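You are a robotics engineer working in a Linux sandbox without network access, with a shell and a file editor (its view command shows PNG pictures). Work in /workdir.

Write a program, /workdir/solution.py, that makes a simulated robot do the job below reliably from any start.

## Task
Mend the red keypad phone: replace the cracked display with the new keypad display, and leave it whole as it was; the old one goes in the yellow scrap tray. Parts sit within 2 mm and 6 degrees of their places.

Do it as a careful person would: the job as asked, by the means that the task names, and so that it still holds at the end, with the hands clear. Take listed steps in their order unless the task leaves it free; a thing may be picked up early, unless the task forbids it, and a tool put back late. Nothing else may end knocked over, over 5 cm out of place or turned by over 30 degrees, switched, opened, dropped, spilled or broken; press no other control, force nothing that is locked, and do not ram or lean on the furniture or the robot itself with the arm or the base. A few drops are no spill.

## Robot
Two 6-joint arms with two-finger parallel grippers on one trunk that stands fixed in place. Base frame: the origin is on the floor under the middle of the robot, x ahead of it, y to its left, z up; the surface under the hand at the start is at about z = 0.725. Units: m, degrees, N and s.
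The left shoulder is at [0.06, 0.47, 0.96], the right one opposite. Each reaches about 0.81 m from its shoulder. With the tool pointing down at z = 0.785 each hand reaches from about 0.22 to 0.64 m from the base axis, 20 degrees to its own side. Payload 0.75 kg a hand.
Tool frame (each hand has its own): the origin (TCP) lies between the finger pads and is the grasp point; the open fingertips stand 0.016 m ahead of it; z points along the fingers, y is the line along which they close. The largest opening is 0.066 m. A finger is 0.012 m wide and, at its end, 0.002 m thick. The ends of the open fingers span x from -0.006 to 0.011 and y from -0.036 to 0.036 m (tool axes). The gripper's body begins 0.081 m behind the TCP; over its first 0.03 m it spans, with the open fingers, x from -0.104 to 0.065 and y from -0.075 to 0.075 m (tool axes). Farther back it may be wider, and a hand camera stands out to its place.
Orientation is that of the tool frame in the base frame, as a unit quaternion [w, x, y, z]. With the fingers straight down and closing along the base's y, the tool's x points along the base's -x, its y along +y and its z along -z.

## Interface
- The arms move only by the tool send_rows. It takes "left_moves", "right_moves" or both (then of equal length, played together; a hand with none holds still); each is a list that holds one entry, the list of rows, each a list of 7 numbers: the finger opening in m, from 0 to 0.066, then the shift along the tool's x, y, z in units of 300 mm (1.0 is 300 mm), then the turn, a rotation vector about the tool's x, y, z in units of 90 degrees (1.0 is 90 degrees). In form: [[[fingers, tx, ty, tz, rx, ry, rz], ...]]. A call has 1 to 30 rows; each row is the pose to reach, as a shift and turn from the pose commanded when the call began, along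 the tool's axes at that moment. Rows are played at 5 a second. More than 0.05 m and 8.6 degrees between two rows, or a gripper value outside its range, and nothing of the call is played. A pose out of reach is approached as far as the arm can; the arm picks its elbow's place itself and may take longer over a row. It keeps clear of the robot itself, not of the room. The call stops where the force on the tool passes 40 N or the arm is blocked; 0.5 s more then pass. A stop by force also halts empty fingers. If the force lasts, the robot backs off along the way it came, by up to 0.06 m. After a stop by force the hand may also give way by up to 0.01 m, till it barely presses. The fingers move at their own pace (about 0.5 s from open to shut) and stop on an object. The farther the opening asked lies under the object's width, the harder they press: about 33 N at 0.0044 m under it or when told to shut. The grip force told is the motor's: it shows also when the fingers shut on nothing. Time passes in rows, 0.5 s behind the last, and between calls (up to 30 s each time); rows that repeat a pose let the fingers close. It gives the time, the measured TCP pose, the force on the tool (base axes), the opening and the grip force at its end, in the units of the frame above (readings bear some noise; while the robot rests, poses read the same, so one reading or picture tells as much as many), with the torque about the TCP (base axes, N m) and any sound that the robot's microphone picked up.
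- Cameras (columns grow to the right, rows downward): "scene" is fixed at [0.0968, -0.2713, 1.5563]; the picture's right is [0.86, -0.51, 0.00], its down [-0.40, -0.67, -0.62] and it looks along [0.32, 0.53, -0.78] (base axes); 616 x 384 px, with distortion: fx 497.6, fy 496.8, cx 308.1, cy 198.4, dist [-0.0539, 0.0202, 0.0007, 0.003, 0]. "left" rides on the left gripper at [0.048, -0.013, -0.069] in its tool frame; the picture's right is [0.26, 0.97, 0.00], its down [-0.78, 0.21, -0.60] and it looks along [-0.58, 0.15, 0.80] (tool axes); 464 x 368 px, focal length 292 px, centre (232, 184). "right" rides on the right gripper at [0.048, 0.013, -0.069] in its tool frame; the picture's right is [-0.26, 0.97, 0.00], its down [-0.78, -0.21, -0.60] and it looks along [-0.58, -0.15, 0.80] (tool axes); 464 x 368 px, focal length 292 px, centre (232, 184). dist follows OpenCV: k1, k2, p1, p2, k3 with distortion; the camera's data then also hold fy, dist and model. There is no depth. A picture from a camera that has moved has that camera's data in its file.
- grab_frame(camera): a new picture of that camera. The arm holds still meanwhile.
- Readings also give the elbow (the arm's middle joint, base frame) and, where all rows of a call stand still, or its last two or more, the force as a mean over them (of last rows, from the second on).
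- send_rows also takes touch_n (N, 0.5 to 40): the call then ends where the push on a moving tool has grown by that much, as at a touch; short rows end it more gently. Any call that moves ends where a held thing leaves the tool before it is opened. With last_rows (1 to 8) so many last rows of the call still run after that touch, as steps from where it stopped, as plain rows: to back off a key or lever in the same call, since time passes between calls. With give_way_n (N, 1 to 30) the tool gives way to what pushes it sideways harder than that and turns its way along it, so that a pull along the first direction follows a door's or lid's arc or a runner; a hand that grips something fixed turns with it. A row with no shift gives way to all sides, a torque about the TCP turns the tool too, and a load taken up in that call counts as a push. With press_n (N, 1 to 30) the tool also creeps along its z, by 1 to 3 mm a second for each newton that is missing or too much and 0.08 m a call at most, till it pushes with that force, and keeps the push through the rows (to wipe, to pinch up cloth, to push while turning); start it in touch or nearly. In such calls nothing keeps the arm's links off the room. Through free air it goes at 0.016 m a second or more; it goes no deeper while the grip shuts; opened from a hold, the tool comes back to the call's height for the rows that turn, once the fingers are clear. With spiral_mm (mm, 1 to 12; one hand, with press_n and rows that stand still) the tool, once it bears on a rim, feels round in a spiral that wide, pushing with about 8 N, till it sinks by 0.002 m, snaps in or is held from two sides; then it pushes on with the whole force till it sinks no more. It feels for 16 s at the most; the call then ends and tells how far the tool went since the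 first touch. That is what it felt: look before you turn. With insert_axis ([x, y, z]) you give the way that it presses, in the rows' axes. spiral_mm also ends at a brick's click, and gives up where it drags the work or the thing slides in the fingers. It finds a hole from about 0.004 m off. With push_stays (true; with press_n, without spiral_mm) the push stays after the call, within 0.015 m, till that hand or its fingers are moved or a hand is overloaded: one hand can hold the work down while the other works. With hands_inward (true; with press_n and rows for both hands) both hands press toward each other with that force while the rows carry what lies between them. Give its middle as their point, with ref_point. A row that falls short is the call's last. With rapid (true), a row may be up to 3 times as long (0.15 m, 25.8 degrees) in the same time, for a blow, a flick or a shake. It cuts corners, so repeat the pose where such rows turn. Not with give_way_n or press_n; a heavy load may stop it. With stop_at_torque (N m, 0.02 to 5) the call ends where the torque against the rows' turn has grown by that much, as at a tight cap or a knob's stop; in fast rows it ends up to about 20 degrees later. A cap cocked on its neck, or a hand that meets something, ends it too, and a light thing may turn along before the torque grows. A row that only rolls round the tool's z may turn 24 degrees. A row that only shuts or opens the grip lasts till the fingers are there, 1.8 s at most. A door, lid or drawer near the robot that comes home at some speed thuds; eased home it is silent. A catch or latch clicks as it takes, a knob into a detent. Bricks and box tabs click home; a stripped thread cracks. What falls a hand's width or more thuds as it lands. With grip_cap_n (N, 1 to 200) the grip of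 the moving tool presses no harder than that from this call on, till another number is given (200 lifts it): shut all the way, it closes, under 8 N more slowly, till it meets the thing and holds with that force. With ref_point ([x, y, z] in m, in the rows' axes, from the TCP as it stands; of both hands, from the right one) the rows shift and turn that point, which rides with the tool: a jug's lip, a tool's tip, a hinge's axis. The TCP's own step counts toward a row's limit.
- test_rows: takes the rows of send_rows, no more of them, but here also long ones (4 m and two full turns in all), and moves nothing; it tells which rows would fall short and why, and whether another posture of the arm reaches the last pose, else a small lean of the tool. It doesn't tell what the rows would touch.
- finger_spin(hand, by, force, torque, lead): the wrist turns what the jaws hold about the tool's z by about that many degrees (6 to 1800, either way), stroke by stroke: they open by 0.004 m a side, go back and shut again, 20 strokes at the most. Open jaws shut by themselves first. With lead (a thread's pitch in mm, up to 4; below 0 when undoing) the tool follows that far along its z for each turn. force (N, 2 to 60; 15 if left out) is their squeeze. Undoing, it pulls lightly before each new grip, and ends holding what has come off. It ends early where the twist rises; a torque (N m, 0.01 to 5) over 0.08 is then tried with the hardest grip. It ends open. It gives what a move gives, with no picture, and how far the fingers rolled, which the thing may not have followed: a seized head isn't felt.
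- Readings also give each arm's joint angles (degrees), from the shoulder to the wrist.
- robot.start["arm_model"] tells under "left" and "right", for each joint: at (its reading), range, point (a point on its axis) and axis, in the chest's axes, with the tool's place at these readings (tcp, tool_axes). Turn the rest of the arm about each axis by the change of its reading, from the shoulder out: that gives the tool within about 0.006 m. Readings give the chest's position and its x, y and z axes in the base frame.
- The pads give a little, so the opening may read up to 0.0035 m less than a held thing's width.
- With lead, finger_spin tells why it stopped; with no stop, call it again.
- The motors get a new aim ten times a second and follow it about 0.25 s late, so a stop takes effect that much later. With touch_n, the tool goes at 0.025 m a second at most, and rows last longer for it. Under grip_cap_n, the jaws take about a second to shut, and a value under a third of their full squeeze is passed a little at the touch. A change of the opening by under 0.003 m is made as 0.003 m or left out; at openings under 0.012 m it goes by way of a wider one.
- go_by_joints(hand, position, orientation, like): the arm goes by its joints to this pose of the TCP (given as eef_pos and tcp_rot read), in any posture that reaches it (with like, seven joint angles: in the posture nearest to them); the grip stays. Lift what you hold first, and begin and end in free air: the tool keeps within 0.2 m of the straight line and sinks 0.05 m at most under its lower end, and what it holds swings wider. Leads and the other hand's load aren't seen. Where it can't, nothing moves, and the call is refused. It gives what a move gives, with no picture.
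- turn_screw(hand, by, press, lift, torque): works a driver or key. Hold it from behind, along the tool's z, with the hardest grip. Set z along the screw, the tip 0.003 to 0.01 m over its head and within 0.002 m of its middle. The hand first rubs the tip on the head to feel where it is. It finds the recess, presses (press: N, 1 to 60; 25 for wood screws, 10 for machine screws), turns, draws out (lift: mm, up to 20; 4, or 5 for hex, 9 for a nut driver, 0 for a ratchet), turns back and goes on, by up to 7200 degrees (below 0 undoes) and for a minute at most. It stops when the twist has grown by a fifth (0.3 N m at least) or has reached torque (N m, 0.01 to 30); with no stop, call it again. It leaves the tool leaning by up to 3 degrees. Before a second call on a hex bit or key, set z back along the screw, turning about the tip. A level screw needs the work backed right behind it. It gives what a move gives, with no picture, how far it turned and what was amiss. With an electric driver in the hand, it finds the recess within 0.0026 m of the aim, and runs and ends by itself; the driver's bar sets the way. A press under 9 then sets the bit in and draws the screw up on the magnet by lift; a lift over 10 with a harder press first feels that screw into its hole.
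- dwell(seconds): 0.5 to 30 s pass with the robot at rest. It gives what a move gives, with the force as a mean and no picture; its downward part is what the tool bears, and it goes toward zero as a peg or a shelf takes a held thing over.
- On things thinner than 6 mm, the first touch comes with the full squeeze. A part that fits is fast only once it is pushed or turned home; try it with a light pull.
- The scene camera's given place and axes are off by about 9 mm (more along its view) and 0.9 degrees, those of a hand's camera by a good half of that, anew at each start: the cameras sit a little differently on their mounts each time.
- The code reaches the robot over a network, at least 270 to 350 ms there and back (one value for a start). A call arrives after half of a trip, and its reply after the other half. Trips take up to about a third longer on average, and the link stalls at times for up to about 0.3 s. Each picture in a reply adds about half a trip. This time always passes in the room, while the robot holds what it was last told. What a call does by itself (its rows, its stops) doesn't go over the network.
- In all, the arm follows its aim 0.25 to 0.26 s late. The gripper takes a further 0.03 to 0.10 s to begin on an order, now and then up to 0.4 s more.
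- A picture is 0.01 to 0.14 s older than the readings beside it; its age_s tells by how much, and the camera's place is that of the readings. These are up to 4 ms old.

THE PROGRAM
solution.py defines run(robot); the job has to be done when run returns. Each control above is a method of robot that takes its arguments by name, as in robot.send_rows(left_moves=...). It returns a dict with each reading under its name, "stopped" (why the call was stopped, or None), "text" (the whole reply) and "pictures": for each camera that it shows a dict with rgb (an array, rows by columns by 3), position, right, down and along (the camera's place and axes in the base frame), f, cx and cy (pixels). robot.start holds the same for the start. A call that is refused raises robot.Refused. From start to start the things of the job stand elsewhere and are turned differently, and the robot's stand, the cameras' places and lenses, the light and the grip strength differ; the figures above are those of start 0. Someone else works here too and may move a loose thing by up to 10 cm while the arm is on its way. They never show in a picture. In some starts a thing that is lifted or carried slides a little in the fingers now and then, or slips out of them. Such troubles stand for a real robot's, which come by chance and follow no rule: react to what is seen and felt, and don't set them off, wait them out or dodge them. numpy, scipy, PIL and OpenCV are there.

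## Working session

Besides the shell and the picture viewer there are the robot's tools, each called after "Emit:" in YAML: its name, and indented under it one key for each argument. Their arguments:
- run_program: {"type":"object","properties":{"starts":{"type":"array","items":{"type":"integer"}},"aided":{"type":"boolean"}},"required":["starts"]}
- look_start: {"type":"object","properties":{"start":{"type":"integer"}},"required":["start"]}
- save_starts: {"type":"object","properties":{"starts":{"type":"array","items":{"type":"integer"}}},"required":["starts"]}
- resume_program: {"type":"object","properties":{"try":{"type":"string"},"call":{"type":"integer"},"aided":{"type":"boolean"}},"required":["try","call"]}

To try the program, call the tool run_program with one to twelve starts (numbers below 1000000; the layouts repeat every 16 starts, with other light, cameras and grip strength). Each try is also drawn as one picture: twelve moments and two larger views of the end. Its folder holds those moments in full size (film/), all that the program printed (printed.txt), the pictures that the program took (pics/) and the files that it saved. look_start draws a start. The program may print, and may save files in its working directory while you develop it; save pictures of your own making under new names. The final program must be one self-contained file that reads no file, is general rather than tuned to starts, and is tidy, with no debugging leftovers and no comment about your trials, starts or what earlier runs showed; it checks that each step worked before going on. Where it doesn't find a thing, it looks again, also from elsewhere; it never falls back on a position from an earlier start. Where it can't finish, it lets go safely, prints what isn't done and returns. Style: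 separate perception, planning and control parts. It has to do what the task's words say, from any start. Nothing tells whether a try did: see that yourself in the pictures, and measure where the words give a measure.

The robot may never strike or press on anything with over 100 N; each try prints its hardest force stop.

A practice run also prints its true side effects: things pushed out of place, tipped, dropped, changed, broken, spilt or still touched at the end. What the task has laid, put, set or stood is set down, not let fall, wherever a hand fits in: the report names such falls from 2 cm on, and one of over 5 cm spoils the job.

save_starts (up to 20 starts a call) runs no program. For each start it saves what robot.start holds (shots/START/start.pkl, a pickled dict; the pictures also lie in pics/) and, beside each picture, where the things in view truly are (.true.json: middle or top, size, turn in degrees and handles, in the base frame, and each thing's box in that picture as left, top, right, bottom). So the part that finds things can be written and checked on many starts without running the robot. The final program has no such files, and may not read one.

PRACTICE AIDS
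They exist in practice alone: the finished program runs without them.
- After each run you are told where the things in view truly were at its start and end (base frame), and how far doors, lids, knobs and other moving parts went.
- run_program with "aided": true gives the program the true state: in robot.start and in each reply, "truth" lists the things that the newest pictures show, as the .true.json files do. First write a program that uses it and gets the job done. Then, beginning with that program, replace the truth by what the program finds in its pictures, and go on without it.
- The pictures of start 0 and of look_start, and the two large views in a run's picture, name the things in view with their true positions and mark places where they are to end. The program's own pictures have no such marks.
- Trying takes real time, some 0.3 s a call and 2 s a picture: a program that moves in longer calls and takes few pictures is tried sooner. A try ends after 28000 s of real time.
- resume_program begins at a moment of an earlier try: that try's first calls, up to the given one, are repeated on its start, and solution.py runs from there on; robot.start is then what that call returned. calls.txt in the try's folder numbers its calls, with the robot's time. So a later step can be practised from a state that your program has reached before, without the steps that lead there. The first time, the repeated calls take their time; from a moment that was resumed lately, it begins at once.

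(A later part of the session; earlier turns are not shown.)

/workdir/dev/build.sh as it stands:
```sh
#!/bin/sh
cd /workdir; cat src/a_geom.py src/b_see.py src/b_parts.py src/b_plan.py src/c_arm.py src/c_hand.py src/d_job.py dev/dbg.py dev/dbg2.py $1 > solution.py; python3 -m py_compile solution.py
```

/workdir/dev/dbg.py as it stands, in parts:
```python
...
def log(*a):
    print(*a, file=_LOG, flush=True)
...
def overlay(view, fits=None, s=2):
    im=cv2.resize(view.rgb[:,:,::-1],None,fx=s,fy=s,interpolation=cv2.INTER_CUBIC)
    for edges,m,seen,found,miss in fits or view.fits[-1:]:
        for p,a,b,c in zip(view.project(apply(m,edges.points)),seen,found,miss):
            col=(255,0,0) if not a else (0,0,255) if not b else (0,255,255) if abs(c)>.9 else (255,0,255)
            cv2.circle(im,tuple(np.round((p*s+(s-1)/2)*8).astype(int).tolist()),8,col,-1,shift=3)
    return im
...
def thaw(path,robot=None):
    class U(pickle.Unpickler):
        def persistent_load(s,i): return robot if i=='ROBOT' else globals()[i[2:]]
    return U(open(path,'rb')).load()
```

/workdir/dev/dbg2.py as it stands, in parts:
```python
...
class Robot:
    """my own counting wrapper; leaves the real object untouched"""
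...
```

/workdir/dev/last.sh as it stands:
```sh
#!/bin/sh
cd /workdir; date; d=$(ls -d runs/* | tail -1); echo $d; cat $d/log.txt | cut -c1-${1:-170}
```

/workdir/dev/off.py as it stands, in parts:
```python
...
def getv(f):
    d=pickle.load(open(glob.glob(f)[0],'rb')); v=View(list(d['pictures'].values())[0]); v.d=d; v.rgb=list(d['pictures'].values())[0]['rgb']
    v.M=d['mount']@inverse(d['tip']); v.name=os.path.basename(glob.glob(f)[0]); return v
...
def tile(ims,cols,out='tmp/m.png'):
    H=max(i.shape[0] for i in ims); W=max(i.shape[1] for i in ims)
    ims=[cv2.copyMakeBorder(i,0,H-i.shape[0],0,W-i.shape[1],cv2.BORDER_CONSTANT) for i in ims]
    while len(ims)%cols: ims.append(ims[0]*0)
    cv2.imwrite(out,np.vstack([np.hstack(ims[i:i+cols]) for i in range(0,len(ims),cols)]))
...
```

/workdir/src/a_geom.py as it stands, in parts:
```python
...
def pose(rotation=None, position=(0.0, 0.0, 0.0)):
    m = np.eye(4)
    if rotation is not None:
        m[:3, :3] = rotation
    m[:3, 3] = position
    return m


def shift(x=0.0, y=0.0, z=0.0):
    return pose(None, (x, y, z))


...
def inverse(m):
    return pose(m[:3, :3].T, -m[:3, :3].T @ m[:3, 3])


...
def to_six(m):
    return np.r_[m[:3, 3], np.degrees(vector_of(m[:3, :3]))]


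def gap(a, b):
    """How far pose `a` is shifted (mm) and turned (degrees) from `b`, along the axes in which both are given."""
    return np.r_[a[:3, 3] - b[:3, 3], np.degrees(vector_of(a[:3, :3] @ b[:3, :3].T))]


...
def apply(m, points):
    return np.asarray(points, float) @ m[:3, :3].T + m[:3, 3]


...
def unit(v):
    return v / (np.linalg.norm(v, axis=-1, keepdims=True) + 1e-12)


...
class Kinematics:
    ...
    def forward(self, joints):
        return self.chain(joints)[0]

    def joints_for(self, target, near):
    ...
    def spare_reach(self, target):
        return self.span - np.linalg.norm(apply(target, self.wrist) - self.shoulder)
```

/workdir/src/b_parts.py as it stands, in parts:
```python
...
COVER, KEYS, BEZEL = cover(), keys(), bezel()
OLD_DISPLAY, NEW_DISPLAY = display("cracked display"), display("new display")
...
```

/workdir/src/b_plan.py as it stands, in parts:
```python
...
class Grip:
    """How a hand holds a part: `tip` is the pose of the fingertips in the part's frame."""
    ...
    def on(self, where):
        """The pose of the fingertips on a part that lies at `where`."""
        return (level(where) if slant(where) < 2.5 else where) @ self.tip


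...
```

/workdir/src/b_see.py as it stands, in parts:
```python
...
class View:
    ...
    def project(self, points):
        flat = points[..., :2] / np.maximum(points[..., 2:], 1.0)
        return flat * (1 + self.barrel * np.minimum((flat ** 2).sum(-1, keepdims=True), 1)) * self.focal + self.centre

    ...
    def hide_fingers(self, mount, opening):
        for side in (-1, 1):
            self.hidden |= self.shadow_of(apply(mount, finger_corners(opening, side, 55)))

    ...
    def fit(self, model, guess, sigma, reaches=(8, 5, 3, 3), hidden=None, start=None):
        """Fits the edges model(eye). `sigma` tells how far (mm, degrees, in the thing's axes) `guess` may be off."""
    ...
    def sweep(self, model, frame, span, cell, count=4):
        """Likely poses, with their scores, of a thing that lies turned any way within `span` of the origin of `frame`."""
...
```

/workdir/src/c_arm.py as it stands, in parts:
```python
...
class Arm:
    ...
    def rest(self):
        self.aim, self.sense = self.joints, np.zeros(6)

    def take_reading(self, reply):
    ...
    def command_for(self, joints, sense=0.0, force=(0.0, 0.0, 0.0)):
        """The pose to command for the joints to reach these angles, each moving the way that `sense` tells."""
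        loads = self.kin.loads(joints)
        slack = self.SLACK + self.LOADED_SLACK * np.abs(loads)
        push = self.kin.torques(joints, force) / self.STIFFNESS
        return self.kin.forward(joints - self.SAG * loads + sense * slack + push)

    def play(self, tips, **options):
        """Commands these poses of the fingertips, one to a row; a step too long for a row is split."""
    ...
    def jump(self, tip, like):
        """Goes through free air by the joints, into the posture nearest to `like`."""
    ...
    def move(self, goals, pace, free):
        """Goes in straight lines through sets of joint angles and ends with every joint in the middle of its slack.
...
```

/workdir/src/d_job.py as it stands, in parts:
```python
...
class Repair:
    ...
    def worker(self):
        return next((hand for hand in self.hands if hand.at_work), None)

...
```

Emit:
resume_program:
  try: "036_start13"
  call: 31
  aided: true

```text
start 13: the program ran to its end; ended at 75 s after 12 calls; force stops 0; side effects: none; picture: runs/054_start13/film.png
truly, at the start (base frame, m): new keypad display middle [0.417, -0.125, 0.738], turned -90.0 degrees; grey keypad middle [0.392, -0.03, 0.763], turned -90.0 degrees; keypad phone body middle [0.42, -0.03, 0.753], turned -90.0 degrees; red front cover middle [0.42, -0.03, 0.76], turned -90.0 degrees; cracked display middle [0.441, -0.03, 0.758], turned -90.0 degrees; scrap top [0.331, -0.156, 0.733], turned -179.0 degrees; phone vice middle [0.42, -0.03, 0.742], turned -90.0 degrees; green repair mat middle [0.42, -0.03, 0.73], turned -90.0 degrees; charger switch middle [0.575, -0.35, 0.747], turned to -12.0 degrees (shut -12.0, open 12.0); battery charger middle [0.62, -0.32, 0.737], turned -90.0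 degrees; yellow scrap tray middle [0.331, -0.156, 0.74], turned -179.0 degrees; red screwdriver middle [0.62, -0.187, 0.732], turned -86.0 degrees; spare battery middle [0.6, 0.065, 0.727], turned -84.0 degrees; spare battery middle [0.612, -0.02, 0.727], turned -93.0 degrees; spare battery middle [0.624, -0.105, 0.727], turned -88.0 degrees; battery charger cord middle [0.779, -0.312, 0.734]
truly, at the end (base frame, m): new keypad display middle [0.417, -0.125, 0.738], turned -90.0 degrees; grey keypad middle [0.392, -0.03, 0.763], turned -90.0 degrees; keypad phone body middle [0.42, -0.03, 0.753], turned -90.0 degrees; steel display bezel middle [0.441, -0.03, 0.76], turned -90.0 degrees; red front cover middle [0.42, -0.03, 0.76], turned -90.0 degrees; cracked display middle [0.441, -0.03, 0.758], turned -90.0 degrees; phone vice middle [0.42, -0.03, 0.742], turned -90.0 degrees; green repair mat middle [0.42, -0.03, 0.73], turned -90.0 degrees; yellow scrap tray middle [0.331, -0.156, 0.74], turned -179.0 degrees; spare battery middle [0.612, -0.02, 0.727], turned -93.0 degrees; spare battery middle [0.6, 0.065, 0.727], turned -84.0 degrees; spare battery middle [0.624, -0.105, 0.727], turned -88.0 degrees; yellow cleaning sponge middle [0.715, 0.015, 0.733]; charger switch middle [0.575, -0.35, 0.747], turned to -12.0 degrees (shut -12.0, open 12.0); battery charger middle [0.62, -0.32, 0.737], turned -90.0 degrees; keypad leaflet middle [0.847, 0.06, 0.858], turned -91.0 degrees
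truly, parts that move: charger switch turns from -12 (shut) to 12 (open) degrees: -12 at the start, -12 to -12 on the way, -12 at the end
```

```bash
cd /workdir && dev/last.sh | head -50
```

```text
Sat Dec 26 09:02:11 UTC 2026
runs/054_start13
    v001 cover off [-0.16  0.09  0.13 -0.56 -0.2   0.11] 0.99 227 / 1.00 89 dpred [-0.75  1.72  0.2 ]
dwelt 62.2 [  0.27   1.26   2.76   0.37 -26.63  -0.22] 57.1 [ 1.4 -2.8 -0.1]
        settle [0.48 1.08 2.58 0.25 0.08 0.24]
    v002 cover off [-0.05  0.02  0.17 -0.46 -0.22  0.1 ] 0.99 237 / 1.00 108 dpred [ 0.16  0.   -0.14]
settle 64.6 [  0.72   1.01   6.97   0.82 -26.7   -0.03] 57.1 [-1.8  5.   0. ]
        settle [-0.95 -3.16  2.75 -0.07 -0.05  0.03]
    v003 cover off [-0.05 -0.04  0.16 -0.37 -0.19  0.07] 0.99 225 / 1.00 122 dpred [ 0.06 -0.31  0.19]
settle 67.0 [ -0.82  -3.48   7.47   0.25 -26.94  -0.15] 57.1 [ 0.  -0.2 -0.5]
        settle [ 0.94 -0.07  3.12  0.18 -0.02  0.29]
    v004 cover off [-0.1   0.01  0.16 -0.5  -0.25  0.09] 1.00 239 / 1.00 113 dpred [-0.33  0.09 -0.14]
settle 69.4 [  0.75  -0.06   7.52   0.75 -26.78   0.06] 57.1 [-1.2  4.3  1.1]
        settle [-0.11 -1.33 -0.09  0.03  0.11  0.06]
    v005 cover off [-0.02 -0.01  0.18 -0.39 -0.18  0.1 ] 0.99 233 / 1.00 90 dpred [ 0.36 -0.04  0.06]
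settle 71.8 [  0.28  -1.4    4.49   0.42 -26.75  -0.17] 57.1 [ 2.4 -4.4 -0.2]
        settle [ 1.26 -0.37  1.01 -0.01 -0.19 -0.2 ]
    v006 cover off [-0.09 -0.01  0.16 -0.42 -0.22  0.09] 0.99 238 / 1.00 99 dpred [-0.04  0.11  0.18]
settle 74.2 [  1.33  -0.29   5.73   0.36 -27.06  -0.47] 57.1 [ 1.2 -1.9 -0.2]
```

```bash
cd /workdir
cat > dev/e41.py <<'EOF'
def run(robot):
    robot=Robot(robot)
    J,_,_,_=thaw(STATE,robot)
    h=J.worker(); a=h.arm; a.take_reading(robot.start); a.command=a.command_for(a.joints); a.rest(); a.doubt=0.3
    a.fingers=66
    tip=shift(z=22)@Grip(h,COVER,LEAN,0).on(COVER.seat)
    h.move(tip); h.move(shift(z=5)@tip,tip)
    q=h.bearings.joints_for(tip,a.joints); T=a.kin.forward(q)
    out=unit(apply(T,a.kin.wrist)-a.kin.shoulder)
    log('spare',a.kin.spare_reach(T),'out',out)
    def gbj(m):
        d=a.doubt; a.jump(m,q); a.doubt=d
    def A(): h.move(shift(-4,0,4)@tip,tip,pace=8.)
    def B(): a.move([a.kin.joints_for(shift(*(-3*out+(0,0,3)))@T,q),q],8.,True)
    def C():
        b=a.kin.joints_for(shift(*(-3*out+(0,0,3)))@T,q)
        gbj(a.command_for(b,np.clip((b-a.joints)/.04,-1,1)))
        gbj(a.command_for(q,np.clip((q-a.joints)/.04,-1,1)))
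        gbj(a.command_for(q))
    def D():
        b=a.kin.joints_for(shift(z=6)@T,q)
        gbj(a.command_for(b,np.clip((b-a.joints)/.04,-1,1)))
        gbj(a.command_for(q,np.clip((q-a.joints)/.04,-1,1)))
        gbj(a.command_for(q))
    for f in (A,B,C,D):
        M=[];Q=[]
        for k in range(12):
            f(); M.append(gap(h.tip(),tip)); Q.append(a.joints-q)
        M=np.array(M);Q=np.array(Q)
        log(f.__name__,'mean',M.mean(0),'sd',M.std(0),'| q',Q.mean(0),Q.std(0)); log('    z',M[:,2])
        if f in (C,D):
            for k in range(3): a.play([a.command]*3); log('    hold',gap(h.tip(),tip))
STATE='/workdir/runs/036_start13/s3.state'; LEAN=27
EOF
dev/build.sh dev/e41.py
```

```text
(no output)
```

Emit:
resume_program:
  try: "036_start13"
  call: 28
  aided: true

```text
start 13: the program ran to its end; ended at 184 s after 104 calls; force stops 0; side effects: none; picture: runs/055_start13/film.png
truly, at the start (base frame, m): new keypad display middle [0.417, -0.125, 0.738], turned -90.0 degrees; grey keypad middle [0.392, -0.03, 0.763], turned -90.0 degrees; keypad phone body middle [0.42, -0.03, 0.753], turned -90.0 degrees; red front cover middle [0.42, -0.03, 0.76], turned -90.0 degrees; cracked display middle [0.441, -0.03, 0.758], turned -90.0 degrees; scrap top [0.331, -0.156, 0.733], turned -179.0 degrees; phone vice middle [0.42, -0.03, 0.742], turned -90.0 degrees; green repair mat middle [0.42, -0.03, 0.73], turned -90.0 degrees; charger switch middle [0.575, -0.35, 0.747], turned to -12.0 degrees (shut -12.0, open 12.0); battery charger middle [0.62, -0.32, 0.737], turned -90.0 degrees; yellow scrap tray middle [0.331, -0.156, 0.74], turned -179.0 degrees; red screwdriver middle [0.62, -0.187, 0.732], turned -86.0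 degrees; spare battery middle [0.6, 0.065, 0.727], turned -84.0 degrees; spare battery middle [0.612, -0.02, 0.727], turned -93.0 degrees; spare battery middle [0.624, -0.105, 0.727], turned -88.0 degrees; battery charger cord middle [0.779, -0.312, 0.734]
truly, at the end (base frame, m): new keypad display middle [0.417, -0.125, 0.738], turned -90.0 degrees; grey keypad middle [0.392, -0.03, 0.763], turned -90.0 degrees; keypad phone body middle [0.42, -0.03, 0.753], turned -90.0 degrees; steel display bezel middle [0.441, -0.03, 0.76], turned -90.0 degrees; red front cover middle [0.42, -0.03, 0.76], turned -90.0 degrees; cracked display middle [0.441, -0.03, 0.758], turned -90.0 degrees; scrap top [0.331, -0.156, 0.733], turned -179.0 degrees; phone vice middle [0.42, -0.03, 0.742], turned -90.0 degrees; green repair mat middle [0.42, -0.03, 0.73], turned -90.0 degrees; yellow scrap tray middle [0.331, -0.156, 0.74], turned -179.0 degrees; spare battery middle [0.612, -0.02, 0.727], turned -93.0 degrees; spare battery middle [0.6, 0.065, 0.727], turned -84.0 degrees; spare battery middle [0.624, -0.105, 0.727], turned -88.0 degrees; yellow cleaning sponge middle [0.715, 0.015, 0.733]; charger switch middle [0.575, -0.35, 0.747], turned to -12.0 degrees (shut -12.0, open 12.0); battery charger middle [0.62, -0.32, 0.737], turned -90.0 degrees
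truly, parts that move: charger switch turns from -12 (shut) to 12 (open) degrees: -12 at the start, -12 to -12 on the way, -12 at the end
```

```bash
cd /workdir && dev/last.sh 220 | head -50
```

```text
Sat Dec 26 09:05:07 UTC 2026
runs/055_start13
spare 38.70712165376017 out [ 0.43 -0.9   0.02]
A mean [ 0.37  0.24 -1.94  0.04  0.02 -0.03] sd [0.76 1.39 1.36 0.18 0.12 0.14] | q [-0.05  0.2  -0.02 -0.03 -0.16  0.  ] [0.06 0.29 0.53 0.13 0.29 0.17]
    z [-3.94 -1.03  0.63 -1.87 -3.67 -1.57 -1.96 -1.75 -3.3  -0.57 -0.76 -3.55]
B mean [ 0.48  0.74 -0.31  0.02 -0.01  0.02] sd [0.85 1.11 1.35 0.13 0.08 0.14] | q [-0.07 -0.07  0.2  -0.04 -0.12  0.02] [0.05 0.28 0.59 0.16 0.3  0.25]
    z [-0.85  1.32  0.61 -1.48 -2.07 -1.55  0.12  0.87 -0.15  1.52  0.73 -2.73]
C mean [-0.25  0.3  -0.51  0.15  0.1  -0.06] sd [0.39 0.59 0.49 0.12 0.08 0.13] | q [-0.    0.07 -0.07  0.09  0.13 -0.17] [0.02 0.14 0.25 0.1  0.19 0.09]
    z [-1.27 -0.99 -0.27  0.71 -0.54 -0.36 -0.99 -0.27 -0.59 -0.39 -0.87 -0.27]
    hold [-0.13  0.83 -0.07  0.25  0.08 -0.26]
    hold [-0.04  0.75  0.11  0.34  0.08 -0.13]
    hold [ 0.05  0.23  0.3   0.34  0.08 -0.14]
D mean [-0.02  0.61 -0.69  0.16  0.02  0.08] sd [0.48 0.89 0.92 0.22 0.12 0.17] | q [-0.    0.08 -0.03 -0.04  0.13  0.04] [0.01 0.11 0.2  0.1  0.27 0.13]
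    z [ 0.1  -1.39 -0.14 -0.18  0.04 -2.19 -1.48 -0.36 -1.49  1.2  -1.59 -0.86]
    hold [-0.02 -0.72 -0.66 -0.15  0.08  0.01]
    hold [ 0.08 -0.73 -0.56 -0.15  0.08  0.  ]
    hold [ 0.08 -0.73 -0.46 -0.15  0.08  0.  ]
```

```bash
cd /workdir
cat > tmp/q3.py <<'EOF'
exec(open('dev/off.py').read())
import glob
ims=[]
for f in ['runs/036_start13/v004.pkl','runs/036_start9/v004.pkl','runs/036_start2/v004.pkl','runs/036_start10/v004.pkl','runs/034_start0/v004.pkl','runs/032_start13/v004.pkl']:
    v=getv(f); v.hide_fingers(v.d['mount'],v.d['opening'])
    best=None
    for start,score in v.sweep(NEW_DISPLAY.edges,v.M@shift(0,-95,3),30,2.0):
        m=v.fit(NEW_DISPLAY.edges,start,(5,5,6,2,2,5),(6,4,3,3))
        if best is None or m.whole>best[0].whole: best=(m,v.fits[-1],score)
    m=best[0]; print(f,to_six(inverse(v.M)@m.pose),'%.2f %.2f %.2f'%(m.share,m.whole,best[2]))
    c=v.project(m.pose[:3,3]).astype(int)*4
    im=overlay(v,[best[1]],4); ims.append(im[max(c[1]-220,0):c[1]+220,max(c[0]-220,0):c[0]+220])
tile(ims,3)
EOF
python3 tmp/q3.py
```

```text
runs/036_start13/v004.pkl [ -3.26 -94.86   8.67   0.5    0.33  -0.37] 0.72 0.72 0.91
runs/036_start9/v004.pkl [  2.73 -95.34   7.04   0.05   1.19  -0.1 ] 0.86 0.86 0.93
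runs/036_start2/v004.pkl [  3.56 -93.71   8.82  -0.13   0.21   0.25] 1.00 1.00 0.96
runs/036_start10/v004.pkl [  4.32 -94.93   7.95  -0.02   0.11   0.19] 1.00 0.95 0.93
runs/034_start0/v004.pkl [ -2.07 -97.84   7.9    0.07   0.17  -0.21] 0.90 0.83 0.80
runs/032_start13/v004.pkl [ -3.32 -96.01   8.99   0.26   0.3   -0.25] 0.76 0.76 0.93
```

View /workdir/tmp/m.png

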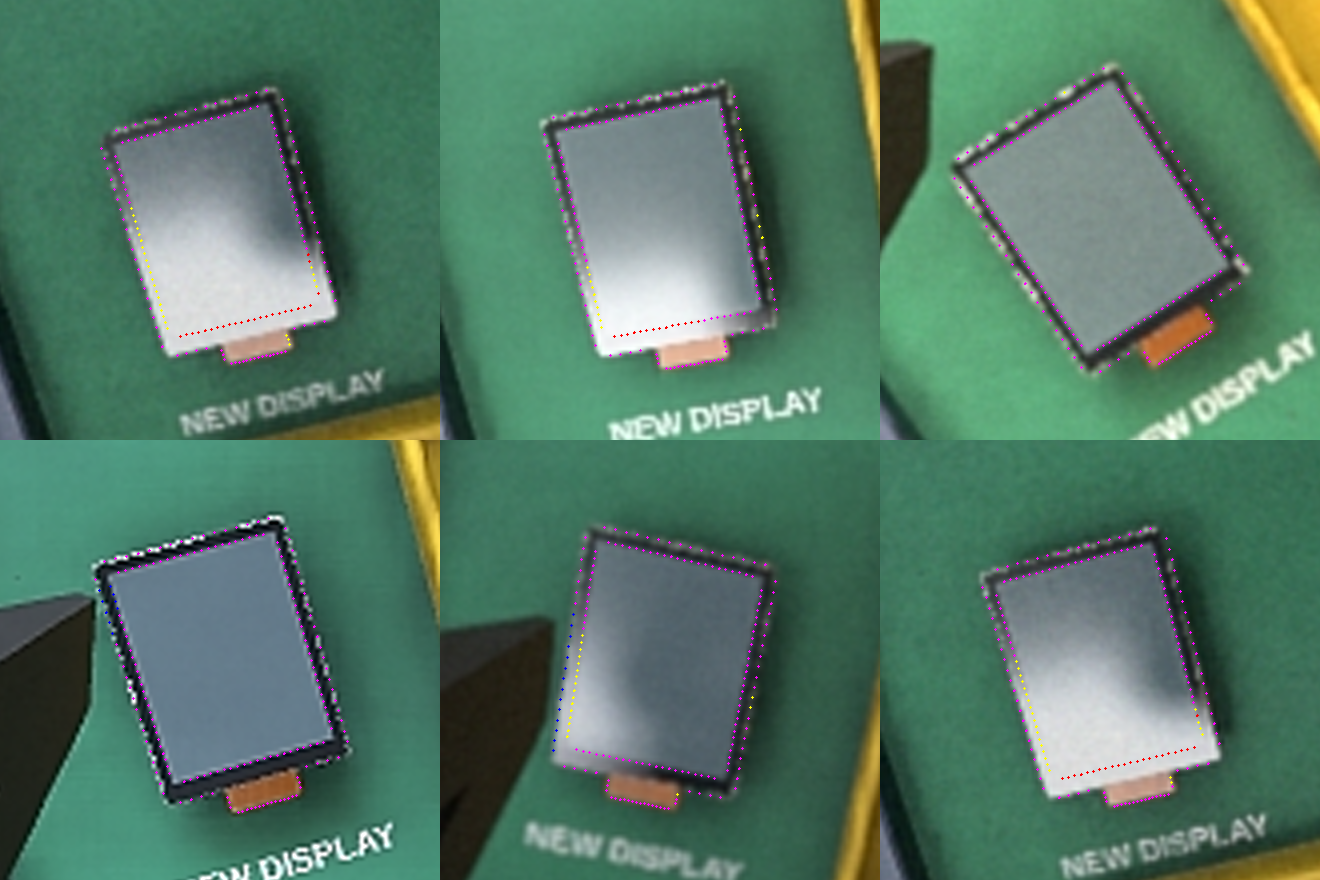

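```bash
cd /workdir; wc -l src/*.py dev/*.sh; cat dev/build.sh dev/final.sh dev/m0.py
```

```text
  152 src/a_geom.py
   93 src/b_parts.py
  182 src/b_plan.py
  268 src/b_see.py
  118 src/c_arm.py
  288 src/c_hand.py
  304 src/d_job.py
    2 dev/build.sh
    5 dev/final.sh
    2 dev/last.sh
    5 dev/res.sh
    4 dev/sum.sh
 1423 total
#!/bin/sh
cd /workdir; cat src/a_geom.py src/b_see.py src/b_parts.py src/b_plan.py src/c_arm.py src/c_hand.py src/d_job.py dev/dbg.py dev/dbg2.py $1 > solution.py; python3 -m py_compile solution.py
#!/bin/sh
# builds the stripped program into $1 (default solution.py)
cd /workdir; out=${1:-solution.py}
cat src/a_geom.py src/b_see.py src/b_parts.py src/b_plan.py src/c_arm.py src/c_hand.py src/d_job.py | grep -v '#DEV' | sed 's/#FINAL //' > $out
python3 -m py_compile $out; python3 -m pyflakes $out 2>/dev/null; wc -l $out
```

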